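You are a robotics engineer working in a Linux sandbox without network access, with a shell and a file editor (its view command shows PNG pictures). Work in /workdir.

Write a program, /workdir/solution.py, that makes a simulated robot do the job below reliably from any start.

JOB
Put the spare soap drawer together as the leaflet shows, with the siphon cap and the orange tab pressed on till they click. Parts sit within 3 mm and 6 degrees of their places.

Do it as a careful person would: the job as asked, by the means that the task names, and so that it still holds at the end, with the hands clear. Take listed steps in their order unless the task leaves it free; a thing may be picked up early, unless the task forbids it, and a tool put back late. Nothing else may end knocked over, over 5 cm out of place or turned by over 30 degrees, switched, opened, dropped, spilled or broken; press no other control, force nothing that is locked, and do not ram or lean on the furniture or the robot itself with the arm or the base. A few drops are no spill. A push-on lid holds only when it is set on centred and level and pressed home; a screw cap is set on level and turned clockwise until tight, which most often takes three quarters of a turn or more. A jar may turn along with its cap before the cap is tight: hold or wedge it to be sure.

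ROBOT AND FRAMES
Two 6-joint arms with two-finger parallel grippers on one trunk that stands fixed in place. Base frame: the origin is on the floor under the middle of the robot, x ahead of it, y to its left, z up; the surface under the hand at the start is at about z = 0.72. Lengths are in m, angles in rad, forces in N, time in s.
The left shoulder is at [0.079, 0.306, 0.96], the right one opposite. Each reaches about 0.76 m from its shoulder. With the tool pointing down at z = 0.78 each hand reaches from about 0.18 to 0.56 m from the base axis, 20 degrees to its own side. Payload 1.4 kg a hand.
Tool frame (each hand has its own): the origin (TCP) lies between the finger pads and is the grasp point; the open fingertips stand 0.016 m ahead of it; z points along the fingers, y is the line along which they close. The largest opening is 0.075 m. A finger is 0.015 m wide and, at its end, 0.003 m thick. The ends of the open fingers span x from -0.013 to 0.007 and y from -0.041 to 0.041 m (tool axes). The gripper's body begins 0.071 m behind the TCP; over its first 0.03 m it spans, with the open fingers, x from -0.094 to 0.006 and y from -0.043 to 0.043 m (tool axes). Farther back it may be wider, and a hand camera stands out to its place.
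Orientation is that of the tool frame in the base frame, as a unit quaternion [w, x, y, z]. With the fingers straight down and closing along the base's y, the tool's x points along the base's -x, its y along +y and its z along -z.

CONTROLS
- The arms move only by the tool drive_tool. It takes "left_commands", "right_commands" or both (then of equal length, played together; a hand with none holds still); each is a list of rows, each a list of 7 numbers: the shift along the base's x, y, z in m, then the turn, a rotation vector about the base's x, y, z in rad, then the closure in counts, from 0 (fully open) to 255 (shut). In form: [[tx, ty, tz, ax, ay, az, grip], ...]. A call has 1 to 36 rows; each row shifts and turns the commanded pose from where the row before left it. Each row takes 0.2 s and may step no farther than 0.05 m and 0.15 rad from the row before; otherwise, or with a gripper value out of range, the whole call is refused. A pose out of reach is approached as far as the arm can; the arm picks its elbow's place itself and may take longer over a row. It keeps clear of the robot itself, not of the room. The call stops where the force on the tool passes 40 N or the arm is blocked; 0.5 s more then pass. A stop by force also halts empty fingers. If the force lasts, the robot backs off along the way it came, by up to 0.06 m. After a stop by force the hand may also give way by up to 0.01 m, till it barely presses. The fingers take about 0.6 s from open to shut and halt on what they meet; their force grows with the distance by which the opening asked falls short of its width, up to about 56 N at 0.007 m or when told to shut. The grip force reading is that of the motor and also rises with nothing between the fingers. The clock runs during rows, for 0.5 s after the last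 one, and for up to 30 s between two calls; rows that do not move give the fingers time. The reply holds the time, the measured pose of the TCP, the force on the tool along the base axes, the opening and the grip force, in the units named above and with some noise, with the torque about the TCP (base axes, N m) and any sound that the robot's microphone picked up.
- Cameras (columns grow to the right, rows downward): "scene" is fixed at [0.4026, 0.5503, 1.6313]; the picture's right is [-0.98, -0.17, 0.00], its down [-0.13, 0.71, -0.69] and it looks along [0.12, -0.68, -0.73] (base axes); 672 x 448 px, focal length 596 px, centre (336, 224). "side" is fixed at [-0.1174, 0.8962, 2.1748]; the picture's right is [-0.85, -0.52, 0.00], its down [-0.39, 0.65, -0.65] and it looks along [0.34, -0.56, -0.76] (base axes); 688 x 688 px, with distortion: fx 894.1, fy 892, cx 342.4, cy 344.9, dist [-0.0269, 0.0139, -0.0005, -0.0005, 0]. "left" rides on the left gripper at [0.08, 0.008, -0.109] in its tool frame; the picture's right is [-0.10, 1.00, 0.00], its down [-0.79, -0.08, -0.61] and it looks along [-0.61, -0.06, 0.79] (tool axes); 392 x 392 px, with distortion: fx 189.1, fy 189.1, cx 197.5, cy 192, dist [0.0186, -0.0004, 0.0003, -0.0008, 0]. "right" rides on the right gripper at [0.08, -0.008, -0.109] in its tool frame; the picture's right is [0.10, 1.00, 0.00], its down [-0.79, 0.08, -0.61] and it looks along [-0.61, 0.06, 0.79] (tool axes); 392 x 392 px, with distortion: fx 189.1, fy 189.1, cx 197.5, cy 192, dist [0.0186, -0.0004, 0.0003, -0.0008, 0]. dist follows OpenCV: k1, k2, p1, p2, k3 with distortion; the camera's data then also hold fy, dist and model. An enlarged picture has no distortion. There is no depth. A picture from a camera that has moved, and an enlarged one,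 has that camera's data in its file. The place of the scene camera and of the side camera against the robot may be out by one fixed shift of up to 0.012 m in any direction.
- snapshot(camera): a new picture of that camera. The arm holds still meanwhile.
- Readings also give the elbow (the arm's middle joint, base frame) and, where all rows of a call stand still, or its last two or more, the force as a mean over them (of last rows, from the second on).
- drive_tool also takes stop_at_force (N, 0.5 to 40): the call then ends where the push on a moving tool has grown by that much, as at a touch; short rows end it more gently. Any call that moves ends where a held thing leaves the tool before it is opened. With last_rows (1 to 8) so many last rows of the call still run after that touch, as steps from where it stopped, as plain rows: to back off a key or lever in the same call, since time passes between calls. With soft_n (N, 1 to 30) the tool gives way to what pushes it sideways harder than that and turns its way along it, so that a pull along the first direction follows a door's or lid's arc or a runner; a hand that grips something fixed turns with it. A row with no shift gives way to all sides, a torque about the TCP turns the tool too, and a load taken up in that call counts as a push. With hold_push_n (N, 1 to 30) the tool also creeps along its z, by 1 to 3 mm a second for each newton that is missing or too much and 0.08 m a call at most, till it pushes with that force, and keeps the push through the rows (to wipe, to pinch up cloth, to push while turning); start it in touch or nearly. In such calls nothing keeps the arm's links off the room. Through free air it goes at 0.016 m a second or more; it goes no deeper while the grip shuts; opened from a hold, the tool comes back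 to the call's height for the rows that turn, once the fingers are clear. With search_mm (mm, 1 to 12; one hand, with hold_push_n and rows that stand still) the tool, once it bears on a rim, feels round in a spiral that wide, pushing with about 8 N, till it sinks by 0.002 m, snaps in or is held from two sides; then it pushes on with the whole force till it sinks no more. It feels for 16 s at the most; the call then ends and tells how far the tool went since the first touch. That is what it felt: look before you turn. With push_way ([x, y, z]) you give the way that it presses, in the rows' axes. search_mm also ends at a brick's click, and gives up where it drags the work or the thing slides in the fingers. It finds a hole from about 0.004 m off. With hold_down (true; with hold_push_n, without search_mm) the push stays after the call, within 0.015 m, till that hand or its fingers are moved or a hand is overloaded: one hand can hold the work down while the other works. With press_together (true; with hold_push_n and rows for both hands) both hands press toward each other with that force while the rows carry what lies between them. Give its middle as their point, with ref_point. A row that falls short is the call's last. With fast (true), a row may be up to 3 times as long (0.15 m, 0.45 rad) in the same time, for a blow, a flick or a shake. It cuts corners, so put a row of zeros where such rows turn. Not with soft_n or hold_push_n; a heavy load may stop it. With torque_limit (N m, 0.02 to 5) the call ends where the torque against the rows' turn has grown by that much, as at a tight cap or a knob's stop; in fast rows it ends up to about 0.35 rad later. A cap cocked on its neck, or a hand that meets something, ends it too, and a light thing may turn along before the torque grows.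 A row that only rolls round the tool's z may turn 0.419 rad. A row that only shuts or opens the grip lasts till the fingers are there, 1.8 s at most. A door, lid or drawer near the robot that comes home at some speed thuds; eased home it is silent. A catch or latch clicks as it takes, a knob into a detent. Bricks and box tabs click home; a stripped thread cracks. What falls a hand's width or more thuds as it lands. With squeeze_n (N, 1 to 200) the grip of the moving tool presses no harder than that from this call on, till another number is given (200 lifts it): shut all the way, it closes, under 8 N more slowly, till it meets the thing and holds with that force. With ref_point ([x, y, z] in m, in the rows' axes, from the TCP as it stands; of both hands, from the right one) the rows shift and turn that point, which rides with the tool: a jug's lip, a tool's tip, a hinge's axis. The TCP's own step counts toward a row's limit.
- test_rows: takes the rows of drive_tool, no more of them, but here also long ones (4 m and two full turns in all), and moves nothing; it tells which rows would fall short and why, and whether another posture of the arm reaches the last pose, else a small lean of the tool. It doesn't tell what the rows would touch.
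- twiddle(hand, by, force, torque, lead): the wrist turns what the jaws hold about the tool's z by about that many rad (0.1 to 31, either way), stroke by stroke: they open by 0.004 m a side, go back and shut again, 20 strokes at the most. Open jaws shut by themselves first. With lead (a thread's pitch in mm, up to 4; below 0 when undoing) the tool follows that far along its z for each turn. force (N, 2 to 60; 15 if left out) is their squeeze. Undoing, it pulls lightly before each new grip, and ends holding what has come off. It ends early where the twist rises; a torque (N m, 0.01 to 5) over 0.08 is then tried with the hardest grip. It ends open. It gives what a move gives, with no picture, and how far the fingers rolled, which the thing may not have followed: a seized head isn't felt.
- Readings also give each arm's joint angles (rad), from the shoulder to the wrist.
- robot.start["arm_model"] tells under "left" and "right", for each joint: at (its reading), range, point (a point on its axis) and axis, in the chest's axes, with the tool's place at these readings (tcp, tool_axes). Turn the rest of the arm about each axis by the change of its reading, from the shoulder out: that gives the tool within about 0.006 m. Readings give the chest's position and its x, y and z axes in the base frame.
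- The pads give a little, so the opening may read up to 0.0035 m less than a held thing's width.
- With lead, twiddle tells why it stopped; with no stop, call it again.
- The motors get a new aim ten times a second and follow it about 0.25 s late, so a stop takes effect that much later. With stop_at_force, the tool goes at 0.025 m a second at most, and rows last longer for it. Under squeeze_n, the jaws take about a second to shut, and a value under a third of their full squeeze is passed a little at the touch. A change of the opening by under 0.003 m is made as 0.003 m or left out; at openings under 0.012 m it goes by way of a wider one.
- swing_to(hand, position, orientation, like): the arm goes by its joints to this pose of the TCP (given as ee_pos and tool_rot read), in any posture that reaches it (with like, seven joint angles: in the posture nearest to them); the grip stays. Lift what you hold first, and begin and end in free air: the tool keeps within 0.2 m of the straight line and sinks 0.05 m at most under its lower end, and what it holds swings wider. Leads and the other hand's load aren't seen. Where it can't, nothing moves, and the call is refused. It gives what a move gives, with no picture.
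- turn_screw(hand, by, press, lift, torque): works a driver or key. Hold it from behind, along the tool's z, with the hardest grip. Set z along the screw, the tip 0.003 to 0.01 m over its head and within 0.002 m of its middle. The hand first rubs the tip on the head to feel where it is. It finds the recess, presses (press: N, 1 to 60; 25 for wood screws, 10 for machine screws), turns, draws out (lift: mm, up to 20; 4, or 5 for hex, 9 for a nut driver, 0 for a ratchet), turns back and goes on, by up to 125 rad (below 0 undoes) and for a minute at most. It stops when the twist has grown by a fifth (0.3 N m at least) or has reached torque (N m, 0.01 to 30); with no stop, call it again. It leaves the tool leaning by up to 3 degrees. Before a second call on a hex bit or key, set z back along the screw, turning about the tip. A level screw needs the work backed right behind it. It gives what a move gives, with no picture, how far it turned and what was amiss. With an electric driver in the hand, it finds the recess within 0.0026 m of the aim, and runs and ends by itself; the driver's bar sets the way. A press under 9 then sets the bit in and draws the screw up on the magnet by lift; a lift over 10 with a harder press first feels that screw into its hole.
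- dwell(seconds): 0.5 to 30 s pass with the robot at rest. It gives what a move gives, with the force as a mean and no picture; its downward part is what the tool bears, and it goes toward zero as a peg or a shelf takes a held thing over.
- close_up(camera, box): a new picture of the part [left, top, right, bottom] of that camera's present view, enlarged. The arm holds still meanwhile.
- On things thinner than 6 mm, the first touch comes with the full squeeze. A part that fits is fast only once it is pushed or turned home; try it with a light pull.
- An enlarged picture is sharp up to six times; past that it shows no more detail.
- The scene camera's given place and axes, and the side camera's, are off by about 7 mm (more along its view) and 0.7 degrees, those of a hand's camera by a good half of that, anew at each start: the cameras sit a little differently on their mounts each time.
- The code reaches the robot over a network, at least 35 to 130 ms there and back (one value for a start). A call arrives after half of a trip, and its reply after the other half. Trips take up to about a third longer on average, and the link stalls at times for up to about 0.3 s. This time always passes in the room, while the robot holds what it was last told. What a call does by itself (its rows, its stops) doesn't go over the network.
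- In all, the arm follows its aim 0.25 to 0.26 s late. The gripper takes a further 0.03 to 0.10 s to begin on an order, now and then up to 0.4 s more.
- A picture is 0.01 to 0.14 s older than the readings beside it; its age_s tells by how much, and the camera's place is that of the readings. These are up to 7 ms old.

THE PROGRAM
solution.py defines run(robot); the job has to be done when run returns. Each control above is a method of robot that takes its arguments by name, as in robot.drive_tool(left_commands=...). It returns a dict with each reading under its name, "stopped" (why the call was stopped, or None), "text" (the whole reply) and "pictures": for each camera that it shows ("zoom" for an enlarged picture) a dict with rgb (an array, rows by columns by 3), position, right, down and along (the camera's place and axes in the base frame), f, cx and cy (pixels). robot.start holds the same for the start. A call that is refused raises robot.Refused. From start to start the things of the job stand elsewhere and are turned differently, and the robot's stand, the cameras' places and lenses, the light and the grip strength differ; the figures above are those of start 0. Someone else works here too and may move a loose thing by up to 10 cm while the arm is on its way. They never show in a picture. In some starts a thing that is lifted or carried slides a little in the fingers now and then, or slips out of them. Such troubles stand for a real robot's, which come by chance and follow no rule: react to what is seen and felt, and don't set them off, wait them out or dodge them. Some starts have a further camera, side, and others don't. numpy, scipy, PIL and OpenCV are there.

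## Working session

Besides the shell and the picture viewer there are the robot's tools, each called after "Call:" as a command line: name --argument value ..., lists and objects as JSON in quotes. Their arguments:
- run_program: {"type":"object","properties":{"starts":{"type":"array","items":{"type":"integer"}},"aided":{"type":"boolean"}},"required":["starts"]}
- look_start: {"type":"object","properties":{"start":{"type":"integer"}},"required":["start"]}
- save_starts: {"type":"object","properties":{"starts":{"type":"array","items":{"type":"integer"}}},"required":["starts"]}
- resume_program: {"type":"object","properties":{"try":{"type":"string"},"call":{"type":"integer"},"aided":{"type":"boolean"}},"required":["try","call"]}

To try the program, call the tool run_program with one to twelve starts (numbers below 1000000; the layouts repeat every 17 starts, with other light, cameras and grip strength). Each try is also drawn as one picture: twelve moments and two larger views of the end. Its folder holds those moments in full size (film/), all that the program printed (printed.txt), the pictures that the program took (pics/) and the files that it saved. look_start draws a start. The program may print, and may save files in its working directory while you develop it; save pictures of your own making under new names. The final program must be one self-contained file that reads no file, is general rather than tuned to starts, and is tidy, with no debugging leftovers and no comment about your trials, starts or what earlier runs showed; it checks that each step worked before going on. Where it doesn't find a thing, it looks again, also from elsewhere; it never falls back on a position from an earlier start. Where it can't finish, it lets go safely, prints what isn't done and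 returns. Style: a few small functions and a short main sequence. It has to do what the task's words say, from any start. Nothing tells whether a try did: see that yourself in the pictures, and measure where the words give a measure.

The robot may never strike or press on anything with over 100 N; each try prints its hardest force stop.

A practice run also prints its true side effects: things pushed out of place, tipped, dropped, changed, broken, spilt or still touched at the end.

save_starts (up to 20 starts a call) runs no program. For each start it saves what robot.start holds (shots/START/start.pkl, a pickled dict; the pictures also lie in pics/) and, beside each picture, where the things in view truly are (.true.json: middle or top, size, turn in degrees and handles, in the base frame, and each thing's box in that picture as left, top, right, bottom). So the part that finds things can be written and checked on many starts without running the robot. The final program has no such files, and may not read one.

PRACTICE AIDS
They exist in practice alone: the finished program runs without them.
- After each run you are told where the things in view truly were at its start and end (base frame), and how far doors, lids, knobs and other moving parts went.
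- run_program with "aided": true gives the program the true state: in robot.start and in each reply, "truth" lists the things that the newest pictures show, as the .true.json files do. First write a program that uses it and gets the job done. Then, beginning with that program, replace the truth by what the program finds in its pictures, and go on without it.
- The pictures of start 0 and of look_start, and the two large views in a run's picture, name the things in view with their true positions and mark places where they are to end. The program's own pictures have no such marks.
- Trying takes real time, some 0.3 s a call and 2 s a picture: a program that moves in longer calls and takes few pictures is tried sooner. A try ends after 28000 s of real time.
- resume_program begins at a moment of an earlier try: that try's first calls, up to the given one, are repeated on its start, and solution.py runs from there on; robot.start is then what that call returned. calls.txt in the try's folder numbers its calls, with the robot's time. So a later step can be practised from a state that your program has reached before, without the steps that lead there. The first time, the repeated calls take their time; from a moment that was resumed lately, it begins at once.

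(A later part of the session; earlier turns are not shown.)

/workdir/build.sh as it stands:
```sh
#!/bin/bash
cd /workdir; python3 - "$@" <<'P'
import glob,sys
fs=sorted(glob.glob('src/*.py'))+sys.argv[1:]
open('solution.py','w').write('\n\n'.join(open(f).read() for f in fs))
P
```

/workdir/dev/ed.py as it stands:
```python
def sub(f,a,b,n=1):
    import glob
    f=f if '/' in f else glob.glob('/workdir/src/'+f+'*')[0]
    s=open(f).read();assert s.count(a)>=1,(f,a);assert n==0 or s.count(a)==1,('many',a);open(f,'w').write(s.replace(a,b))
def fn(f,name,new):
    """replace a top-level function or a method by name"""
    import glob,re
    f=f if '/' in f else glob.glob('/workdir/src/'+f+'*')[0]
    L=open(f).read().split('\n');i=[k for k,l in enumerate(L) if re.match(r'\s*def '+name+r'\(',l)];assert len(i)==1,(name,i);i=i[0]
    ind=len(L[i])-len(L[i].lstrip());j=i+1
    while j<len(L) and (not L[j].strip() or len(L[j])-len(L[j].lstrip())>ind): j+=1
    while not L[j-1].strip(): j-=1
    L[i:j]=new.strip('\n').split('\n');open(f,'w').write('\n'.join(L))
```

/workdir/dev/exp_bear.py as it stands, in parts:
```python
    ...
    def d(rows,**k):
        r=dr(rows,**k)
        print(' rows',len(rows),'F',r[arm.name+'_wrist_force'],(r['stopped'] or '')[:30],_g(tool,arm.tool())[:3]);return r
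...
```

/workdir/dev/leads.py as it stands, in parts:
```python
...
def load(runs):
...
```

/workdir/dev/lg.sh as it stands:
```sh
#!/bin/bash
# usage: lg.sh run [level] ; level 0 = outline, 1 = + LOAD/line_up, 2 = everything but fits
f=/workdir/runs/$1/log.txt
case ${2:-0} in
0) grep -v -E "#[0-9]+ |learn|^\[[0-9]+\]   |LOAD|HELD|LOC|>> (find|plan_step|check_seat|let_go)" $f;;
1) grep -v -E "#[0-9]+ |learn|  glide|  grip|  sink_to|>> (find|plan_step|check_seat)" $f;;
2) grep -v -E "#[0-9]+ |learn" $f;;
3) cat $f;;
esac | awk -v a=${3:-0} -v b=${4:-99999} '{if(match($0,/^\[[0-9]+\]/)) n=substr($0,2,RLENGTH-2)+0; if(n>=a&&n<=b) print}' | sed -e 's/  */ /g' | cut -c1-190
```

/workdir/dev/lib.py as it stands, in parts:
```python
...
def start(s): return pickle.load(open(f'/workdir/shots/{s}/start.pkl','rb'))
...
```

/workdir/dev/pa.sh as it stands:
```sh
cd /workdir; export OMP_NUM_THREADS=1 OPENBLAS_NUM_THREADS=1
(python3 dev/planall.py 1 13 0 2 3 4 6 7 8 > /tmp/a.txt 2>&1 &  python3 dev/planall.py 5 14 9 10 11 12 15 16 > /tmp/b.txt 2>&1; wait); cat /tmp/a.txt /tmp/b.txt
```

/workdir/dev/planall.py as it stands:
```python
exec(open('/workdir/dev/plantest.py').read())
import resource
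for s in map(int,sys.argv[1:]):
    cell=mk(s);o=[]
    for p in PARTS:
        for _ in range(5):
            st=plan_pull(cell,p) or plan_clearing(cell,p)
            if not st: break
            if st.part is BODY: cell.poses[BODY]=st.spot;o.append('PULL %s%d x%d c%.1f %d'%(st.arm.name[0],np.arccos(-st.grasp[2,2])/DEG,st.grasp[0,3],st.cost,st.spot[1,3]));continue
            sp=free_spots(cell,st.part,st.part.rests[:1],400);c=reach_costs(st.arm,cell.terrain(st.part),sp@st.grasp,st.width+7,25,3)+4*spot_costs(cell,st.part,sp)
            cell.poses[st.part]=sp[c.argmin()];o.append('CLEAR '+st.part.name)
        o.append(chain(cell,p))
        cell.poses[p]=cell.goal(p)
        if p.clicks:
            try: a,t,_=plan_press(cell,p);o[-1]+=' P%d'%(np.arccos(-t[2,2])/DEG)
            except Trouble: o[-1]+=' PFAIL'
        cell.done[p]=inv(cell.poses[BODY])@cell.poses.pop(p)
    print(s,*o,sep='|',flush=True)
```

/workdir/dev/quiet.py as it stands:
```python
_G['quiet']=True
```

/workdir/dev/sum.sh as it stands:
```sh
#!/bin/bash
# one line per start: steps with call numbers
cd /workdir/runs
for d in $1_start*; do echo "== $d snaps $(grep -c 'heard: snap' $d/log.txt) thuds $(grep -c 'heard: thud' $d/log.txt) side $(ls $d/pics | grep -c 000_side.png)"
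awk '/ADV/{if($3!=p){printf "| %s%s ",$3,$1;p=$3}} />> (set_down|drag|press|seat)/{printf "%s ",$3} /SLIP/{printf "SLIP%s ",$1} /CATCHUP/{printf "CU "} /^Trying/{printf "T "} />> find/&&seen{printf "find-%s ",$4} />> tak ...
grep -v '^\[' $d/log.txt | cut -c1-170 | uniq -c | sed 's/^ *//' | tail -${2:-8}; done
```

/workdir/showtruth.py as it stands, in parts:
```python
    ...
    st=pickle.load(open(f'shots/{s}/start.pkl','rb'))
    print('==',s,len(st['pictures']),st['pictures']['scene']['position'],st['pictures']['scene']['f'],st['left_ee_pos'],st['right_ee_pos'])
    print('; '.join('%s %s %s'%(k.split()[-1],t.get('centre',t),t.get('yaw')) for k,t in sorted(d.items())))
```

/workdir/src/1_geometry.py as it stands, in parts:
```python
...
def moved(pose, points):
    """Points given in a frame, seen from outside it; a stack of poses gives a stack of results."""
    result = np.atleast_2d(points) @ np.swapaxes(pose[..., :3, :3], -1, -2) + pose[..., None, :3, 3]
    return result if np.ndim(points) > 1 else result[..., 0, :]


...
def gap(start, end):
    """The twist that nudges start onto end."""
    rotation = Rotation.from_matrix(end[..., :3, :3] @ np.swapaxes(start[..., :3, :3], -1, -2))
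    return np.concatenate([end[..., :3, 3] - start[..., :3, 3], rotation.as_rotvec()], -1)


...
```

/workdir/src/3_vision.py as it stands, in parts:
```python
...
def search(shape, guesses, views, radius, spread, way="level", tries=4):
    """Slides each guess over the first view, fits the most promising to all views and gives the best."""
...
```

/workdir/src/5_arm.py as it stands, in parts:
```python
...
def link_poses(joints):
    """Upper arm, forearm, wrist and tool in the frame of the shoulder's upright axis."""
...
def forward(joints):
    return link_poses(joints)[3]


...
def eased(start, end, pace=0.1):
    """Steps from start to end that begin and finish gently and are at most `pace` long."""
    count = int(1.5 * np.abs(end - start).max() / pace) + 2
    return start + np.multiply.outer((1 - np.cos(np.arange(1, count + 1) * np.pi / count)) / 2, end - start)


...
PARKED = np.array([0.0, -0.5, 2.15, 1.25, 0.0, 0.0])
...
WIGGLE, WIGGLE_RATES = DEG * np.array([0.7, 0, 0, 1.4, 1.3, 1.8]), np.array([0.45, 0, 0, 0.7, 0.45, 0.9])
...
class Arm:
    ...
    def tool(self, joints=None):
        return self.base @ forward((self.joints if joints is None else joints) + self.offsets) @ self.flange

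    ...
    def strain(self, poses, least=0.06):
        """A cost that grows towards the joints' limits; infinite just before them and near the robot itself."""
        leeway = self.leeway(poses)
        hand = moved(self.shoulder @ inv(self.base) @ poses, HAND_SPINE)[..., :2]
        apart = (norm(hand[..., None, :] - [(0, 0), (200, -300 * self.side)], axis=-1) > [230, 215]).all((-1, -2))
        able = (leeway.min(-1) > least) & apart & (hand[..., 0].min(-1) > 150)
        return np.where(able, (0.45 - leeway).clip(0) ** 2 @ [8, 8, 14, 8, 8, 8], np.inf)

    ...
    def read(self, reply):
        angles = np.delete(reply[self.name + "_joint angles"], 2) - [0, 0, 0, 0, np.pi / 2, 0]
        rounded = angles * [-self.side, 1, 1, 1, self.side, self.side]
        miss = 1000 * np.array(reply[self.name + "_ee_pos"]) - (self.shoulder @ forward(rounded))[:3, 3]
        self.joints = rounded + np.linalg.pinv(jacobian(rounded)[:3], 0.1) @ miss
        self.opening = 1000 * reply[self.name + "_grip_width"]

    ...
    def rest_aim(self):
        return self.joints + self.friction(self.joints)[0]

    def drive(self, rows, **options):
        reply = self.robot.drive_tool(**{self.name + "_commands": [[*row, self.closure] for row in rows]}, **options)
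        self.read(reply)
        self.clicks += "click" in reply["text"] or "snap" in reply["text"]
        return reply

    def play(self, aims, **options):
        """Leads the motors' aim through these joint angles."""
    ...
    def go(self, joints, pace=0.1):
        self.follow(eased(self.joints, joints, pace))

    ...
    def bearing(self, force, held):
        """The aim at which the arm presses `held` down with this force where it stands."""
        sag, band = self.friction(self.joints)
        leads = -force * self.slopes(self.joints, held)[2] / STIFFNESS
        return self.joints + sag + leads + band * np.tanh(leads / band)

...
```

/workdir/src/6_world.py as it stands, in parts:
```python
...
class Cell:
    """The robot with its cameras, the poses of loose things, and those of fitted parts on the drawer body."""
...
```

```bash
cd /workdir && cat > /tmp/e3.py <<'P'
exec(open('dev/ed.py').read())
fn('5','bear','''
    def bear(self, force, held, wiggle=0.0):
        """Presses `held` down where it stands, wiggling if asked, and relaxes."""
        aim, light = self.bearing(force, held), self.bearing(min(force, 6), held)
        rocking = wiggle * WIGGLE * np.sin(np.outer(np.arange(28 if wiggle else 5), WIGGLE_RATES))
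        with suppress(Stopped):
            self.play([*eased(self.aim, aim, 0.05), *(aim + rocking), *eased(aim, light)])
        self.play(eased(self.aim, self.rest_aim(), 0.08))
''')
P
python3 /tmp/e3.py; bash dev/pa.sh | sed 's/ [0-9]*s|/|/g'
```

```text
1|gat:l63 c2.8 f0|PULL l39 x-20 c2.5 -25|CLEAR cup|PULL l39 x-20 c2.0 -55|sie:l27>r53 c3.5 f24|cup:r41 c2.4 f9|cap:r23 c3.7 f18 15s P34|gri:r39 c2.3 f0|tab:r54 c6.6 f3 P47|PULL l36 x-78 c6.0 0|pan:l66 c3.2 f0
13|gat:r50 c5.9 f0|sie:r48 c2.9 f0|cup:l59 c2.6 f9|cap:r41 c7.5 f18 12s P30|gri:r30 c2.1 f0|tab:r50 c2.8 f3 P36|pan:l72 c4.2 f0
0|gat:r53 c2.4 f0|sie:r48 c2.9 f0|cup:r21 c2.1 f12|cap:r8>r23 c4.2 f18 19s P19|gri:r18 c2.0 f0|tab:r36 c2.5 f0 P34|pan:l66>r66 c3.2 f0
2|gat:r53 c2.4 f0|sie:l59 c5.5 f33|cup:r23 c2.2 f12|cap:r0>r23 c4.2 f18 30s P22|gri:r23 c2.0 f0|tab:r42 c3.0 f0 P35|pan:r66 c3.2 f0
3|gat:l29 c1.4 f0|sie:l0>l62 c2.5 f0|cup:r17 c2.4 f9|cap:r21 c4.9 f18 17s P18|gri:r17 c2.0 f0|tab:r35 c2.5 f0 P30|pan:l5 c2.5 f0
4|gat:l23 c1.3 f0|sie:l41 c5.4 f27|cup:r44 c2.4 f9|cap:r21>r35 c4.4 f9 34s P12|gri:r41 c2.3 f0|tab:l27 c2.4 f0 P25|pan:l2 c2.5 f0
6|gat:r36 c2.4 f0|sie:r35 c2.7 f0|cup:r12 c2.0 f9|cap:r23 c4.2 f18 18s P12|gri:r8 c1.5 f0|tab:r42 c3.0 f0 P26|pan:l8 c6.5 f0
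7|gat:l54 c2.5 f0|sie:l57 c4.6 f27|cup:r44 c2.4 f9|cap:l39 c5.4 f6 14s P29|gri:l30 c2.1 f0|tab:r17>l50 c2.8 f3 P40|pan:l8 c6.5 f0
8|gat:r53 c2.4 f0|sie:l36>r48 c2.9 f0|cup:r0>r30 c2.2 f9|cap:r0>r23 c4.2 f18 27s P28|gri:r27 c2.1 f0|tab:r48 c2.7 f3 P36|pan:l66>r17 c2.6 f0
5|gat:l69 c3.6 f0|PULL r41 x-20 c2.0 -20|CLEAR sieve|PULL r36 x-20 c1.9 -70|sie:l26>r50 c2.9 f0|cup:l56 c2.6 f9|cap:r54S>r35 c4.7 f9 28s P29|gri:r27 c2.1 f0|tab:r35>r48 c2.7 f3 P39|PULL r36 x78 c6.0 0|pan:l65 c3.2 f0
14|gat:r53 c2.4 f0|sie:r50 c2.9 f0|cup:r30 c2.2 f9|cap:r23>r23 c4.4 f18 18s P29|gri:r30 c2.1 f0|tab:r48 c2.7 f3 P38|pan:l2>r66 c3.2 f0
9|gat:l36 c2.5 f0|sie:r48 c2.9 f0|cup:r8>r32 c2.3 f12|CLEAR panel|cap:l2>l23 c4.2 f18 28s P25|gri:r32 c2.2 f0|tab:l41 c2.6 f0 P35|pan:l15 c2.6 f0
10|gat:l32 c2.4 f0|sie:l50 c3.9 f0|cup:r0>r14 c2.0 f9|cap:r14>r23 c4.2 f18 36s P14|gri:r12 c1.7 f0|tab:r30 c2.4 f0 P26|pan:l6 c2.7 f0
11|gat:r53 c2.4 f0|CLEAR panel|sie:l50>r54 c3.1 f0|cup:r23 c2.2 f12|cap:r53 c6.3 f18 11s P23|gri:r23 c2.0 f0|tab:r41 c2.6 f0 P38|pan:r66 c3.2 f0
12|gat:l35 c1.6 f0|sie:l50 c2.9 f0|cup:r11>r30 c2.2 f9|cap:r20 c4.4 f18 14s P18|gri:r26 c2.1 f0|tab:r0>l36 c2.5 f0 P29|pan:l5 c2.5 f0
15|gat:l15 c1.2 f0|sie:l48 c2.7 f0|cup:r29 c2.2 f9|cap:r21 c4.7 f18 18s P12|gri:r39 c2.6 f0|tab:l41 c2.6 f0 P24|pan:l6 c2.5 f0
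16|gat:l42 c2.0 f0|sie:l48 c2.9 f0|cup:r30 c2.2 f9|cap:r2>r23 c4.2 f18 31s P17|gri:r27 c2.2 f0|tab:r0>l36 c2.5 f0 P32|pan:l5 c3.9 f0
```

Call:
save_starts --starts '[20,21,23,27,29,30,31,32,33,18,22,37,38,40,44,46,47,48,49,50]'

```text
shots/20: start.pkl, pics/000_scene.true.json, pics/000_right.true.json, pics/000_left.true.json, pics/000_side.true.json
shots/21: start.pkl, pics/000_scene.true.json, pics/000_right.true.json, pics/000_left.true.json, pics/000_side.true.json
shots/23: start.pkl, pics/000_scene.true.json, pics/000_right.true.json, pics/000_left.true.json, pics/000_side.true.json
shots/27: start.pkl, pics/000_scene.true.json, pics/000_right.true.json, pics/000_left.true.json, pics/000_side.true.json
shots/29: start.pkl, pics/000_scene.true.json, pics/000_right.true.json, pics/000_left.true.json, pics/000_side.true.json
shots/30: start.pkl, pics/000_scene.true.json, pics/000_right.true.json, pics/000_left.true.json, pics/000_side.true.json
shots/31: start.pkl, pics/000_scene.true.json, pics/000_right.true.json, pics/000_left.true.json, pics/000_side.true.json
shots/32: start.pkl, pics/000_scene.true.json, pics/000_right.true.json, pics/000_left.true.json, pics/000_side.true.json
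shots/33: start.pkl, pics/000_scene.true.json, pics/000_right.true.json, pics/000_left.true.json, pics/000_side.true.json
shots/18: start.pkl, pics/000_scene.true.json, pics/000_right.true.json, pics/000_left.true.json, pics/000_side.true.json
shots/22: start.pkl, pics/000_scene.true.json, pics/000_right.true.json, pics/000_left.true.json, pics/000_side.true.json
shots/37: start.pkl, pics/000_scene.true.json, pics/000_right.true.json, pics/000_left.true.json, pics/000_side.true.json
shots/38: start.pkl, pics/000_scene.true.json, pics/000_right.true.json, pics/000_left.true.json, pics/000_side.true.json
shots/40: start.pkl, pics/000_scene.true.json, pics/000_right.true.json, pics/000_left.true.json, pics/000_side.true.json
shots/44: start.pkl, pics/000_scene.true.json, pics/000_right.true.json, pics/000_left.true.json, pics/000_side.true.json
shots/46: start.pkl, pics/000_scene.true.json, pics/000_right.true.json, pics/000_left.true.json, pics/000_side.true.json
shots/47: start.pkl, pics/000_scene.true.json, pics/000_right.true.json, pics/000_left.true.json, pics/000_side.true.json
shots/48: start.pkl, pics/000_scene.true.json, pics/000_right.true.json, pics/000_left.true.json, pics/000_side.true.json
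shots/49: start.pkl, pics/000_scene.true.json, pics/000_right.true.json, pics/000_left.true.json, pics/000_side.true.json
shots/50: start.pkl, pics/000_scene.true.json, pics/000_right.true.json, pics/000_left.true.json, pics/000_side.true.json
```

Call:
save_starts --starts '[1000,5003,77777,123456,999999,500001,250,20011]'

```text
shots/1000: start.pkl, pics/000_scene.true.json, pics/000_right.true.json, pics/000_left.true.json, pics/000_side.true.json
shots/5003: start.pkl, pics/000_scene.true.json, pics/000_right.true.json, pics/000_left.true.json, pics/000_side.true.json
shots/77777: start.pkl, pics/000_scene.true.json, pics/000_right.true.json, pics/000_left.true.json, pics/000_side.true.json
shots/123456: start.pkl, pics/000_scene.true.json, pics/000_right.true.json, pics/000_left.true.json, pics/000_side.true.json
shots/999999: start.pkl, pics/000_scene.true.json, pics/000_right.true.json, pics/000_left.true.json, pics/000_side.true.json
shots/500001: start.pkl, pics/000_scene.true.json, pics/000_right.true.json, pics/000_left.true.json, pics/000_side.true.json
shots/250: start.pkl, pics/000_scene.true.json, pics/000_right.true.json, pics/000_left.true.json, pics/000_side.true.json
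shots/20011: start.pkl, pics/000_scene.true.json, pics/000_right.true.json, pics/000_left.true.json, pics/000_side.true.json
```

```bash
cd /workdir && cat > dev/noside.py <<'P'
_ci2=Cell.__init__
def _c2(s,r): _ci2(s,r);s.cameras.pop('side',None)
Cell.__init__=_c2
P
./build.sh dev/debug.py dev/quiet.py dev/noside.py; python3 -c "import solution"; df -h /workdir | tail -1
```

```text
/dev/vda        252G  5.3G   76G   7% /
```

Call:
run_program --starts '[20,21,23,27,29,30,31,32,33,18]' --aided true

```text
start 20: the program ran to its end; ended at 983 s after 442 calls; force stops 0; side effects: none; picture: runs/030_start20/film.png
truly, at the start (base frame, m): liquid gate middle [0.34, 0.218, 0.759], turned 3.0 degrees; powder sieve middle [0.275, 0.325, 0.76], turned -174.0 degrees; softener cup middle [0.429, -0.156, 0.757], turned 32.0 degrees; softener grid middle [0.323, -0.338, 0.736], turned 96.0 degrees; drawer front panel middle [0.471, 0.258, 0.763], turned 78.0 degrees; siphon cap middle [0.44, -0.368, 0.737], turned 20.0 degrees; release tab middle [0.33, -0.089, 0.736], turned 159.0 degrees; soap drawer board middle [0.46, 0.004, 0.732], turned -87.0 degrees; soap drawer body middle [0.52, 0.007, 0.758], turned -87.0 degrees
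truly, at the end (base frame, m): liquid gate middle [0.537, 0.057, 0.763], turned -87.0 degrees; powder sieve middle [0.589, -0.046, 0.764], turned -87.0 degrees; softener cup middle [0.49, -0.001, 0.761], turned -87.0 degrees; softener grid middle [0.49, -0.001, 0.795], turned 93.0 degrees; drawer front panel middle [0.427, 0.002, 0.765], turned -87.0 degrees; siphon cap middle [0.506, 0.0, 0.762], turned -125.0 degrees; release tab middle [0.582, 0.003, 0.786], turned -87.0 degrees

start 21: the program ran to its end; ended at 292 s after 115 calls; force stops 0; side effects: none; picture: runs/030_start21/film.png
truly, at the start (base frame, m): liquid gate middle [0.347, 0.318, 0.759], turned 9.0 degrees; powder sieve middle [0.295, 0.393, 0.76], turned -63.0 degrees; softener cup middle [0.554, -0.282, 0.757], turned -163.0 degrees; softener grid middle [0.438, -0.281, 0.74], turned 136.0 degrees; drawer front panel middle [0.525, 0.363, 0.763], turned 82.0 degrees; siphon cap middle [0.594, -0.164, 0.737], turned -7.0 degrees; release tab middle [0.537, -0.031, 0.736], turned 36.0 degrees; soap drawer board middle [0.489, 0.117, 0.732], turned -81.0 degrees; soap drawer body middle [0.548, 0.126, 0.758], turned -81.0 degrees
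truly, at the end (base frame, m): liquid gate middle [0.56, 0.178, 0.763], turned -81.0 degrees; powder sieve middle [0.295, 0.393, 0.76], turned -63.0 degrees; softener cup middle [0.554, -0.282, 0.757], turned -163.0 degrees; softener grid middle [0.438, -0.281, 0.74], turned 136.0 degrees; drawer front panel middle [0.525, 0.363, 0.763], turned 82.0 degrees; siphon cap middle [0.593, -0.167, 0.737], turned -102.0 degrees; release tab middle [0.537, -0.031, 0.736], turned 36.0 degrees; soap drawer board middle [0.489, 0.117, 0.732], turned -81.0 degrees; soap drawer body middle [0.548, 0.126, 0.758], turned -81.0 degrees

start 23: the program ran to its end; ended at 1475 s after 621 calls; force stops 0; side effects: none; picture: runs/030_start23/film.png
truly, at the start (base frame, m): liquid gate middle [0.387, 0.181, 0.759], turned -7.0 degrees; powder sieve middle [0.539, 0.091, 0.76], turned -51.0 degrees; softener cup middle [0.43, -0.404, 0.757], turned -36.0 degrees; softener grid middle [0.262, -0.397, 0.74], turned -174.0 degrees; drawer front panel middle [0.566, 0.231, 0.763], turned 102.0 degrees; siphon cap middle [0.374, -0.14, 0.737], turned -40.0 degrees; release tab middle [0.287, -0.07, 0.734], turned 66.0 degrees; soap drawer board middle [0.468, -0.052, 0.732], turned -97.0 degrees; soap drawer body middle [0.528, -0.059, 0.758], turned -97.0 degrees
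truly, at the end (base frame, m): liquid gate middle [0.553, -0.011, 0.763], turned -97.0 degrees; powder sieve middle [0.586, -0.122, 0.764], turned -97.0 degrees; softener cup middle [0.497, -0.061, 0.761], turned -98.0 degrees; softener grid middle [0.496, -0.062, 0.795], turned -97.0 degrees; drawer front panel middle [0.435, -0.047, 0.765], turned -97.0 degrees; siphon cap middle [0.513, -0.063, 0.762], turned -155.0 degrees; release tab middle [0.588, -0.073, 0.786], turned -97.0 degrees; soap drawer board middle [0.468, -0.052, 0.732], turned -97.0 degrees

start 27: the program ran to its end; ended at 1413 s after 559 calls; force stops 0; side effects: none; picture: runs/030_start27/film.png
truly, at the start (base frame, m): liquid gate middle [0.389, 0.216, 0.759], turned -10.0 degrees; powder sieve middle [0.367, 0.314, 0.76], turned -63.0 degrees; softener cup middle [0.453, -0.217, 0.757], turned 62.0 degrees; softener grid middle [0.277, -0.425, 0.737], turned 71.0 degrees; drawer front panel middle [0.522, 0.282, 0.763], turned 100.0 degrees; siphon cap middle [0.379, 0.109, 0.737], turned -59.0 degrees; release tab middle [0.346, -0.13, 0.736], turned 139.0 degrees; soap drawer board middle [0.461, -0.019, 0.732], turned -100.0 degrees; soap drawer body middle [0.52, -0.029, 0.758], turned -100.0 degrees
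truly, at the end (base frame, m): liquid gate middle [0.547, 0.017, 0.763], turned -100.0 degrees; powder sieve middle [0.575, -0.095, 0.764], turned -100.0 degrees; softener cup middle [0.489, -0.031, 0.761], turned -100.0 degrees; softener grid middle [0.489, -0.031, 0.795], turned -100.0 degrees; drawer front panel middle [0.428, -0.013, 0.765], turned -100.0 degrees; siphon cap middle [0.505, -0.034, 0.762], turned 66.0 degrees; release tab middle [0.579, -0.046, 0.786], turned 80.0 degrees

start 29: the program ran to its end; ended at 549 s after 231 calls; force stops 0; side effects: none; picture: runs/030_start29/film.png
truly, at the start (base frame, m): liquid gate middle [0.366, 0.251, 0.759], turned 3.0 degrees; powder sieve middle [0.327, 0.352, 0.76], turned -144.0 degrees; softener cup middle [0.542, -0.141, 0.757], turned 76.0 degrees; softener grid middle [0.524, -0.31, 0.74], turned -162.0 degrees; drawer front panel middle [0.51, 0.352, 0.763], turned 106.0 degrees; siphon cap middle [0.359, -0.04, 0.737], turned 93.0 degrees; release tab middle [0.31, 0.057, 0.734], turned 91.0 degrees; soap drawer board middle [0.487, 0.037, 0.732], turned -87.0 degrees; soap drawer body middle [0.547, 0.04, 0.758], turned -87.0 degrees
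truly, at the end (base frame, m): liquid gate middle [0.563, 0.091, 0.763], turned -87.0 degrees; powder sieve middle [0.616, -0.012, 0.764], turned -87.0 degrees; softener cup middle [0.542, -0.141, 0.757], turned 76.0 degrees; softener grid middle [0.524, -0.31, 0.74], turned -162.0 degrees; drawer front panel middle [0.51, 0.352, 0.763], turned 106.0 degrees; siphon cap middle [0.36, -0.037, 0.737], turned 75.0 degrees; release tab middle [0.309, 0.057, 0.734], turned 92.0 degrees

start 30: the program ran to its end; ended at 1219 s after 589 calls; force stops 0; side effects: none; picture: runs/030_start30/film.png
truly, at the start (base frame, m): liquid gate middle [0.519, 0.142, 0.759], turned -12.0 degrees; powder sieve middle [0.503, 0.013, 0.76], turned -113.0 degrees; softener cup middle [0.472, -0.232, 0.757], turned -175.0 degrees; softener grid middle [0.511, -0.457, 0.74], turned 92.0 degrees; drawer front panel middle [0.554, 0.298, 0.763], turned 18.0 degrees; siphon cap middle [0.551, 0.053, 0.737], turned 162.0 degrees; release tab middle [0.426, -0.076, 0.736], turned -98.0 degrees; soap drawer board middle [0.582, -0.096, 0.732], turned -102.0 degrees
truly, at the end (base frame, m): liquid gate middle [0.671, -0.064, 0.763], turned -102.0 degrees; powder sieve middle [0.694, -0.177, 0.764], turned 78.0 degrees; softener cup middle [0.61, -0.109, 0.761], turned -102.0 degrees; softener grid middle [0.61, -0.109, 0.795], turned 78.0 degrees; drawer front panel middle [0.55, -0.089, 0.765], turned -102.0 degrees; siphon cap middle [0.626, -0.112, 0.762], turned -170.0 degrees; release tab middle [0.7, -0.128, 0.786], turned -102.0 degrees

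start 31: the program ran to its end; ended at 1371 s after 618 calls; force stops 0; side effects: none; picture: runs/030_start31/film.png
truly, at the start (base frame, m): liquid gate middle [0.497, 0.073, 0.759], turned -4.0 degrees; powder sieve middle [0.455, -0.045, 0.76], turned 117.0 degrees; softener cup middle [0.577, -0.447, 0.757], turned -98.0 degrees; softener grid middle [0.594, -0.378, 0.74], turned 86.0 degrees; drawer front panel middle [0.517, 0.219, 0.763], turned -165.0 degrees; siphon cap middle [0.628, -0.323, 0.737], turned 24.0 degrees; release tab middle [0.399, -0.372, 0.734], turned -124.0 degrees
truly, at the end (base frame, m): liquid gate middle [0.676, -0.11, 0.763], turned -94.0 degrees; powder sieve middle [0.716, -0.218, 0.764], turned 86.0 degrees; softener cup middle [0.623, -0.163, 0.761], turned -94.0 degrees; softener grid middle [0.623, -0.163, 0.795], turned 86.0 degrees; drawer front panel middle [0.56, -0.152, 0.765], turned -94.0 degrees; siphon cap middle [0.639, -0.164, 0.762], turned 153.0 degrees; release tab middle [0.714, -0.169, 0.786], turned -94.0 degrees

start 32: the program ran to its end; ended at 648 s after 207 calls; force stops 0; side effects: soap sieve on the floor; picture: runs/030_start32/film.png
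truly, at the start (base frame, m): liquid gate middle [0.308, 0.25, 0.759], turned 12.0 degrees; powder sieve middle [0.347, 0.425, 0.76], turned 23.0 degrees; softener cup middle [0.387, -0.076, 0.757], turned 8.0 degrees; softener grid middle [0.572, -0.168, 0.74], turned -172.0 degrees; drawer front panel middle [0.484, 0.267, 0.763], turned 87.0 degrees; siphon cap middle [0.408, -0.185, 0.737], turned 36.0 degrees; release tab middle [0.509, -0.076, 0.736], turned -75.0 degrees; soap drawer board middle [0.46, 0.057, 0.732], turned -78.0 degrees; soap drawer body middle [0.519, 0.069, 0.758], turned -78.0 degrees
truly, at the end (base frame, m): liquid gate middle [0.528, 0.123, 0.763], turned -78.0 degrees; powder sieve middle [0.364, 0.214, 0.025], turned -160.0 degrees; softener cup middle [0.387, -0.076, 0.757], turned 8.0 degrees; softener grid middle [0.572, -0.168, 0.74], turned -172.0 degrees; drawer front panel middle [0.484, 0.267, 0.763], turned 87.0 degrees; siphon cap middle [0.41, -0.187, 0.737], turned -54.0 degrees; release tab middle [0.509, -0.076, 0.736], turned -75.0 degrees; soap drawer board middle [0.46, 0.057, 0.732], turned -78.0 degrees

start 33: the program ran to its end; ended at 1235 s after 564 calls; force stops 0; side effects: none; picture: runs/030_start33/film.png
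truly, at the start (base frame, m): liquid gate middle [0.383, 0.269, 0.759], turned -4.0 degrees; powder sieve middle [0.41, 0.351, 0.76], turned -56.0 degrees; softener cup middle [0.502, -0.182, 0.757], turned -17.0 degrees; softener grid middle [0.389, -0.347, 0.737], turned 155.0 degrees; drawer front panel middle [0.435, 0.207, 0.763], turned 173.0 degrees; siphon cap middle [0.393, -0.076, 0.737], turned 5.0 degrees; release tab middle [0.292, -0.062, 0.734], turned 90.0 degrees; soap drawer board middle [0.477, 0.042, 0.732], turned -94.0 degrees; soap drawer body middle [0.537, 0.038, 0.758], turned -94.0 degrees
truly, at the end (base frame, m): liquid gate middle [0.56, 0.086, 0.763], turned -94.0 degrees; powder sieve middle [0.599, -0.023, 0.764], turned -95.0 degrees; softener cup middle [0.506, 0.033, 0.761], turned -94.0 degrees; softener grid middle [0.506, 0.033, 0.795], turned -94.0 degrees; drawer front panel middle [0.444, 0.044, 0.765], turned -94.0 degrees; siphon cap middle [0.522, 0.032, 0.762], turned -122.0 degrees; release tab middle [0.598, 0.027, 0.786], turned -94.0 degrees; soap drawer board middle [0.477, 0.042, 0.732], turned -94.0 degrees

start 18: the program ran to its end; ended at 523 s after 135 calls; force stops 0; side effects: none; picture: runs/030_start18/film.png
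truly, at the start (base frame, m): liquid gate middle [0.495, 0.229, 0.759], turned 5.0 degrees; powder sieve middle [0.592, 0.152, 0.76], turned -20.0 degrees; softener cup middle [0.523, -0.101, 0.757], turned -70.0 degrees; softener grid middle [0.544, -0.372, 0.74], turned -125.0 degrees; drawer front panel middle [0.479, 0.118, 0.763], turned -69.0 degrees; siphon cap middle [0.446, -0.013, 0.733], turned 133.0 degrees; release tab middle [0.508, -0.282, 0.736], turned -140.0 degrees; door middle [-0.107, -0.692, 0.999], turned to 0.0 degrees (shut 0.0, open 100.0)
truly, at the end (base frame, m): liquid gate middle [0.495, 0.229, 0.759], turned 5.0 degrees; powder sieve middle [0.592, 0.152, 0.76], turned -20.0 degrees; softener cup middle [0.523, -0.101, 0.757], turned -70.0 degrees; softener grid middle [0.544, -0.372, 0.74], turned -125.0 degrees; drawer front panel middle [0.479, 0.118, 0.763], turned -69.0 degrees; siphon cap middle [0.446, -0.013, 0.733], turned 133.0 degrees; release tab middle [0.508, -0.282, 0.736], turned -140.0 degrees
truly, parts that move: door turns from 0 (shut) to 100 (open) degrees: 0 at the start, 0 to 0 on the way, 0 at the end
```

```bash
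cd /workdir && dev/sum.sh 030
```

```text
== 030_start18 snaps 0 thuds 0 side 1
| gate[35] T 
1 Trying again: the sieve is not to be found.
1 Stopped: the sieve is not to be found. Not done: gate, sieve, cup, cap, grid, tab, panel
1 real 803 s, cpu 132, 135 calls
== 030_start20 snaps 2 thuds 0 side 1
| gate[34] seat | sieve[90] set_down seat | cup[161] seat | cap[200] seat press | grid[264] seat | tab[301] seat press | panel[360] seat press 
1 real 1783 s, cpu 169, 442 calls
== 030_start21 snaps 0 thuds 0 side 1
| gate[33] seat | sieve[85] T T T 
3 Trying again: the left arm came too near the robot itself.
1 Stopped: the left arm came too near the robot itself. Not done: sieve, cup, cap, grid, tab, panel
1 real 477 s, cpu 63, 115 calls
== 030_start23 snaps 2 thuds 0 side 1
| gate[34] seat | sieve[85] seat | cup[120] seat | cap[171] T find-cap SLIP[197] T find-cap seat press | grid[289] seat | tab[325] seat press | panel[392] set_down SLIP[413] T find-panel SLIP[433] T find-panel T find-panel set_down SLIP[527] T find-panel T set_down seat 
1 Trying again: the cap is not where it was.
3 Trying again: the part slipped out of the fingers.
1 Trying again: the panel is not to be found.
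1 Trying again: the part slipped out of the fingers.
1 Trying again: the right arm came too near the robot itself.
1 real 2543 s, cpu 337, 621 calls
== 030_start27 snaps 2 thuds 0 side 1
| gate[34] seat | sieve[186] find-cap seat | cup[227] set_down seat | cap[306] seat press | grid[367] T T seat | tab[451] seat press | panel[512] seat 
2 Trying again: the right arm came too near the robot itself.
1 real 2653 s, cpu 552, 559 calls
== 030_start29 snaps 0 thuds 0 side 1
| gate[32] seat press | sieve[155] seat | cup[216] T find-cup T find-cup T find-cup 
3 Trying again: the cup is not where it was.
1 Stopped: the cup is not where it was. Not done: cup, cap, grid, tab, panel
1 real 1020 s, cpu 113, 231 calls
== 030_start30 snaps 2 thuds 0 side 1
CU CU CU CU CU CU | gate[40] CU CU CU CU seat CU CU CU CU CU CU CU CU CU CU | sieve[115] CU CU CU CU seat SLIP[134] T find-sieve CU CU CU CU CU seat CU CU CU CU CU CU CU CU CU CU CU CU | cup[228] seat | cap[293] CU CU CU CU set_down CU CU CU CU CU SLIP[344] T find-cap CU CU CU CU seat CU CU CU CU CU CU CU CU press CU CU CU CU | grid[421] CU CU CU CU seat CU CU CU CU CU CU CU CU | tab[468] CU CU CU CU seat CU CU CU CU CU CU CU CU press CU CU CU CU | panel[542] seat 
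2 Trying again: the part slipped out of the fingers.
1 real 2106 s, cpu 206, 589 calls
== 030_start31 snaps 2 thuds 0 side 1
| gate[31] seat | sieve[91] seat | cup[132] find-cup T seat | cap[181] set_down T seat press | grid[331] seat | tab[373] seat press | panel[501] set_down seat 
1 Trying again: something was moved meanwhile.
1 Trying again: the fingers do not get round the cap.
1 real 2455 s, cpu 194, 618 calls
== 030_start32 snaps 0 thuds 2 side 1
| gate[32] seat | sieve[101] seat SLIP[121] T find-sieve T find-sieve 
1 Trying again: the part slipped out of the fingers.
1 Trying again: the sieve is not to be found.
1 Stopped: the sieve is not to be found. Not done: sieve, cup, cap, grid, tab, panel
1 real 1082 s, cpu 163, 207 calls
== 030_start33 snaps 2 thuds 0 side 1
| gate[34] seat CU | sieve[111] seat | cup[173] T find-cup seat | cap[228] seat press | grid[296] SLIP[309] T find-grid seat | tab[367] set_down seat press | panel[460] SLIP[473] T find-panel seat 
1 Trying again: the cup is not where it was.
2 Trying again: the part slipped out of the fingers.
1 real 2160 s, cpu 210, 564 calls
```

```bash
cd /workdir && dev/lg.sh 030_start21 2 85 120 | cut -c1-260; grep -h "would meet" runs/030_start2[137]/log.txt runs/025_start19/log.txt | cut -c1-330
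```

```text
[85] << check_seat gate MISFIT [ 0.2 0.2 0.4 -0.4 -0.3 0.2]
[85] ADV sieve t=370
[86] >> plan_step sieve
[86] << plan_step left tilt 42 w 40.8 cost 4.9 None q [ 0.35 0.18 2.9 -0.65 0.04 0.06]
[86] >> take
[90] grip calls 1 56.8 ->56.2
[92] TEXT ["left OOR: row 4 (row 4: the arm would meet the robot's body; short by 0.006 m and 0.0 rad)"]
Trying again: the left arm came too near the robot itself.
[93] ADV sieve t=402
[94] >> plan_step sieve
[94] << plan_step left tilt 42 w 40.8 cost 5.1 None q [ 0.34 0.16 2.93 -0.66 0.05 0.07]
[94] >> take
[97] grip calls 1 56.8 ->56.2
[99] TEXT ["left OOR: row 4 (row 4: the arm would meet the robot's body; short by 0.005 m and 0.0 rad)"]
Trying again: the left arm came too near the robot itself.
[100] ADV sieve t=429
[101] >> plan_step sieve
[101] << plan_step left tilt 39 w 24.0 cost 5.2 None q [ 0.34 -0.08 2.89 -0.32 0.04 0.07]
[101] >> take
[104] grip calls 1 40.0 ->40.2
[106] TEXT ["left OOR: row 3 (row 3: the arm would meet the robot's body; short by 0.003 m and 0.0 rad)"]
Trying again: the left arm came too near the robot itself.
[107] ADV sieve t=452
[108] >> plan_step sieve
[108] << plan_step left tilt 39 w 40.8 cost 5.3 None q [ 0.34 0.12 2.92 -0.54 0.04 0.07]
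[108] >> take
[111] grip calls 1 56.8 ->56.2
[113] TEXT ["left OOR: row 4 (row 4: the arm would meet the robot's body; short by 0.005 m and 0.0 rad)"]
Stopped: the left arm came too near the robot itself. Not done: sieve, cup, cap, grid, tab, panel
real 477 s, cpu 63, 115 calls
[92] TEXT ["left OOR: row 4 (row 4: the arm would meet the robot's body; short by 0.006 m and 0.0 rad)"]
[99] TEXT ["left OOR: row 4 (row 4: the arm would meet the robot's body; short by 0.005 m and 0.0 rad)"]
[106] TEXT ["left OOR: row 3 (row 3: the arm would meet the robot's body; short by 0.003 m and 0.0 rad)"]
[113] TEXT ["left OOR: row 4 (row 4: the arm would meet the robot's body; short by 0.005 m and 0.0 rad)"]
[543] TEXT ["right OOR: row 7 (row 7: the arm would meet the robot's body; short by 0.007 m and 0.0 rad)"]
[375] TEXT ["right OOR: row 3 (row 3: the arm would meet the robot's body; short by 0.003 m and 0.0 rad)"]
[385] TEXT ["right OOR: row 5 (row 5: the arm would meet the robot's body; short by 0.004 m and 0.0 rad)"]
[406] TEXT ["right OOR: row 6 (row 6: the arm would meet the robot's body; short by 0.004 m and 0.0 rad)"]
```

```bash
cd /workdir && cat > dev/exp_self.py <<'P'
def run(robot):
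    import pickle,re,time
    cell=Cell(robot);rng=np.random.default_rng(int(abs(robot.start['left_ee_pos'][0])*1e4));out=[];t=time.time()
    for arm in cell.arms: arm.go(PARKED)
    while time.time()-t<420:
        arm=cell.arms[rng.integers(2)]
        q=rng.uniform([-1.3,-0.9,1.9,-1.5,-1.2,-2],[1.3,1.0,3.0,1.5,1.2,2])
        T=arm.shoulder@forward(q)
        if not(725<T[2,3]<1050 and T[0,3]>215 and T[2,2]<.1): continue
        path=np.linspace(arm.aim,q,13);P=forward(path)
        rows=[[*(s*np.repeat([.001,1],3)).tolist(),0] for s in gap(P[:-1],P[1:])]
        try: r=robot.test_rows(**{arm.name+'_commands':rows})
        except robot.Refused as e: continue
        out.append((arm.side,path,r['text']))
    pickle.dump(out,open('self.pkl','wb'));print(len(out))
P
./build.sh dev/exp_self.py
```

```text
(no output)
```

Call:
run_program --starts '[21,4]' --aided true

```text
start 21: the program ran to its end; ended at 301 s after 2301 calls; force stops 0; side effects: none; picture: runs/031_start21/film.png
truly, at the start (base frame, m): liquid gate middle [0.347, 0.318, 0.759], turned 9.0 degrees; powder sieve middle [0.295, 0.393, 0.76], turned -63.0 degrees; softener cup middle [0.554, -0.282, 0.757], turned -163.0 degrees; softener grid middle [0.438, -0.281, 0.74], turned 136.0 degrees; drawer front panel middle [0.525, 0.363, 0.763], turned 82.0 degrees; siphon cap middle [0.594, -0.164, 0.737], turned -7.0 degrees; release tab middle [0.537, -0.031, 0.736], turned 36.0 degrees; soap drawer board middle [0.489, 0.117, 0.732], turned -81.0 degrees; soap drawer body middle [0.548, 0.126, 0.758], turned -81.0 degrees
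truly, at the end (base frame, m): liquid gate middle [0.347, 0.318, 0.759], turned 9.0 degrees; powder sieve middle [0.295, 0.393, 0.76], turned -63.0 degrees; softener cup middle [0.554, -0.282, 0.757], turned -163.0 degrees; softener grid middle [0.438, -0.281, 0.74], turned 136.0 degrees; drawer front panel middle [0.525, 0.363, 0.763], turned 82.0 degrees; siphon cap middle [0.594, -0.164, 0.737], turned -7.0 degrees; release tab middle [0.537, -0.031, 0.736], turned 36.0 degrees; soap drawer board middle [0.489, 0.117, 0.732], turned -81.0 degrees; soap drawer body middle [0.548, 0.126, 0.758], turned -81.0 degrees
2299

start 4: the program ran to its end; ended at 244 s after 3406 calls; force stops 0; side effects: none; picture: runs/031_start4/film.png
truly, at the start (base frame, m): liquid gate middle [0.347, 0.318, 0.759], turned 9.0 degrees; powder sieve middle [0.295, 0.393, 0.76], turned -63.0 degrees; softener cup middle [0.554, -0.282, 0.757], turned -163.0 degrees; softener grid middle [0.438, -0.281, 0.74], turned 136.0 degrees; drawer front panel middle [0.525, 0.363, 0.763], turned 82.0 degrees; siphon cap middle [0.594, -0.164, 0.737], turned -7.0 degrees; release tab middle [0.537, -0.031, 0.736], turned 36.0 degrees
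truly, at the end (base frame, m): liquid gate middle [0.347, 0.318, 0.759], turned 9.0 degrees; powder sieve middle [0.295, 0.393, 0.76], turned -63.0 degrees; softener cup middle [0.554, -0.282, 0.757], turned -163.0 degrees; softener grid middle [0.438, -0.281, 0.74], turned 136.0 degrees; drawer front panel middle [0.525, 0.363, 0.763], turned 82.0 degrees; siphon cap middle [0.594, -0.164, 0.737], turned -7.0 degrees; release tab middle [0.537, -0.031, 0.736], turned 36.0 degrees; soap drawer board middle [0.489, 0.117, 0.732], turned -81.0 degrees; soap drawer body middle [0.548, 0.126, 0.758], turned -81.0 degrees
3404
```

```bash
cd /workdir && python3 - <<'P'
import pickle,re,collections
D=sum((pickle.load(open(f'runs/031_start{s}/self.pkl','rb')) for s in(21,4)),[])
C=collections.Counter(re.sub(r'[\d.]+','N',m) for d in D for m in set(re.findall(r'row \d+: ([^;]*)',d[2])))
print(len(D),C.most_common(8))
print([d[2][:500] for d in D if 'meet' in d[2]][:3]);print([d[2][:200] for d in D if 'meet' not in d[2]][:1])
P
```

```text
5703 [("the arm would meet the robot's body", 497)]
["right hand would fall short: row 12 (row 12: the arm would meet the robot's body; short by 0.014 m and 0.087 rad; no clear posture reaches the last pose from here; it does with the tool turned by [-0.14, 0.14, 0.157] rad about the base axes)", "left hand would fall short: row 11, 12 (row 11: the arm would meet the robot's body; short by 0.006 m and 0.017 rad; no clear posture reaches the last pose from here; it does with the tool turned by [-0.07, -0.192, -0.175] rad about the base axes)", "left hand would fall short: row 6, 7, 8, 9, 10, 11, 12 (row 6: the arm would meet the robot's body; short by 0.013 m and 0.07 rad; another posture of the arm reaches the last pose)"]
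['every row is in reach']
```

```bash
cd /workdir && cat > dev/selfdata.py <<'P'
exec(open('dev/lib.py').read())
import re
D=sum((pickle.load(open(f'runs/031_start{s}/self.pkl','rb')) for s in(21,4)),[])
Q=[];L=[];S=[]
for side,path,text in D:
    m=re.search(r'\(row (\d+): the arm',text);k=int(m.group(1)) if m else 99
    for j in range(3,13):
        if j<=k: Q.append(path[j]);L.append(j==k);S.append(side)
Q,L,S=map(np.array,(Q,L,S))
class R: start=start(0)
cell=Cell(R)
def ok():
    o=np.zeros(len(Q),bool)
    for a in cell.arms: o[S==a.side]=a.strain(a.tool(Q[S==a.side]),0)<np.inf
    return o
P
python3 - <<'P'
exec(open('dev/selfdata.py').read())
o=ok();print(len(Q),L.sum(),'bad but allowed',(L&o).sum(),'good but refused',(~L&~o).sum())
lp=link_poses(Q)
B=L&o
im=np.full((500,1500,3),255,np.uint8)
def sc(k,x,y,xr,yr):
    for m,c,r in((~L&o,(190,190,190),1),(B,(0,0,255),2)):
        for a,b in zip(x[m],y[m]): cv2.circle(im,(int(500*k+500*(a-xr[0])/(xr[1]-xr[0])),int(500-500*(b-yr[0])/(yr[1]-yr[0]))),r,c,-1)
sc(0,Q[:,1],Q[:,2],(-1,1.1),(1.8,3.05));sc(1,Q[:,3],Q[:,2],(-1.6,1.6),(1.8,3.05));sc(2,Q[:,0]*S,Q[:,1],(-1.4,1.4),(-1,1.1))
cv2.imwrite('m1.png',cv2.resize(im,None,fx=.7,fy=.7,interpolation=cv2.INTER_AREA))
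P
```

```text
56179 497 bad but allowed 194 good but refused 7807
```

View /workdir/m1.png

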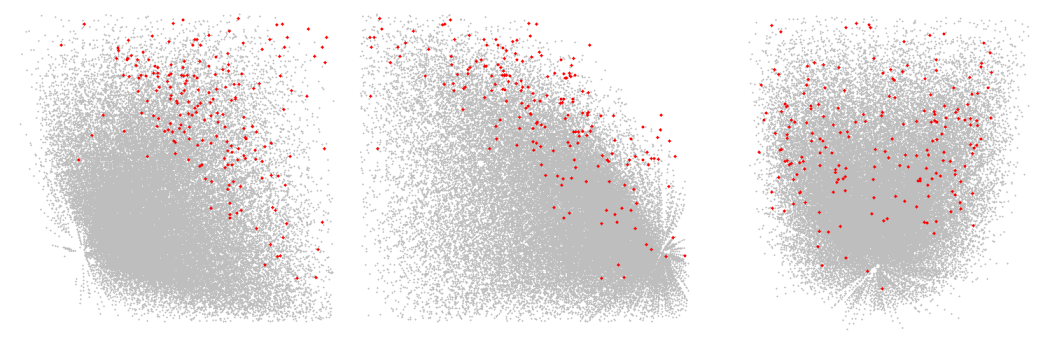

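```bash
cd /workdir && python3 - <<'P'
exec(open('dev/selfdata.py').read())
o=ok();lp=link_poses(Q);B=L&o
pts={'w4':lp[2][:,:3,3],'w5':moved(lp[3],[-44,0,-166]),'body':moved(lp[3],[-44,0,-80]),'tcp':lp[3][:,:3,3],'cam':moved(lp[3],[80,0,-110]),'fore':moved(lp[1],[245,0,0]),'w4b':moved(lp[2],[-38,0,-74]),'w4c':moved(lp[2],[80,0,-74]),'heel':moved(lp[3],[-95,0,-70])}
for k,p in pts.items():
    r=norm(p[:,:2],axis=1);print(k,'bad r',np.percentile(r[B],[0,10,50,90,97,100]),'z',np.percentile(p[B,2],[0,10,50,90,100]),'good r',np.percentile(r[o&~L],[0,.1,.5,1,3]))
im=np.full((500,1500,3),255,np.uint8)
def sc(k,x,y,xr,yr):
    for m,c,r in((~L&o,(190,190,190),1),(B,(0,0,255),2)):
        for a,b in zip(x[m],y[m]): cv2.circle(im,(int(500*k+500*np.clip((a-xr[0])/(xr[1]-xr[0]),0,1)),int(500-500*(b-yr[0])/(yr[1]-yr[0]))),r,c,-1)
for j,k in enumerate(('w4','w5','body')): sc(j,norm(pts[k][:,:2],axis=1),pts[k][:,2],(50,300),(-200,150))
cv2.imwrite('m1.png',cv2.resize(im,None,fx=.7,fy=.7,interpolation=cv2.INTER_AREA))
P
```

```text
w4 bad r [ 91.59 135.94 187.73 265.9  307.95 336.39] z [-96.92 -36.24  32.67  83.46 192.86] good r [ 65.36  88.35 102.03 110.56 129.36]
w5 bad r [112.91 159.21 199.9  252.4  277.32 307.58] z [-140.49 -101.41  -32.87   15.92  125.56] good r [115.66 130.25 144.54 152.97 170.58]
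body bad r [123.09 158.55 217.5  262.55 290.34 349.09] z [-186.49 -149.82  -92.62  -46.35   56.44] good r [128.2  149.17 166.52 176.39 198.83]
tcp bad r [131.46 169.57 217.73 280.36 313.66 406.85] z [-232.07 -208.59 -158.07  -79.53    2.18] good r [121.84 148.02 161.48 169.26 184.64]
cam bad r [ 91.61 116.49 161.09 247.45 294.14 340.92] z [-245.26 -163.66 -100.08   22.12  130.44] good r [ 90.15  91.98  95.18  98.24 105.81]
fore bad r [ 47.16  80.13 132.59 209.95 250.06 279.12] z [-88.08 -29.56  17.42  51.75 137.17] good r [31.4  54.81 70.7  79.4  96.78]
w4b bad r [ 76.43 122.81 166.54 222.98 242.44 272.64] z [-167.69 -103.6   -31.09    8.74  109.73] good r [ 79.69  95.73 110.32 119.65 138.41]
w4c bad r [189.46 227.24 270.97 319.55 343.61 381.39] z [-199.78 -105.84  -27.71   39.51  159.63] good r [136.13 186.32 203.95 213.12 231.76]
heel bad r [ 91.53 150.8  251.54 300.95 327.54 376.17] z [-224.37 -170.1  -104.63  -29.87   75.7 ] good r [ 90.47 142.83 176.2  192.01 222.18]
```

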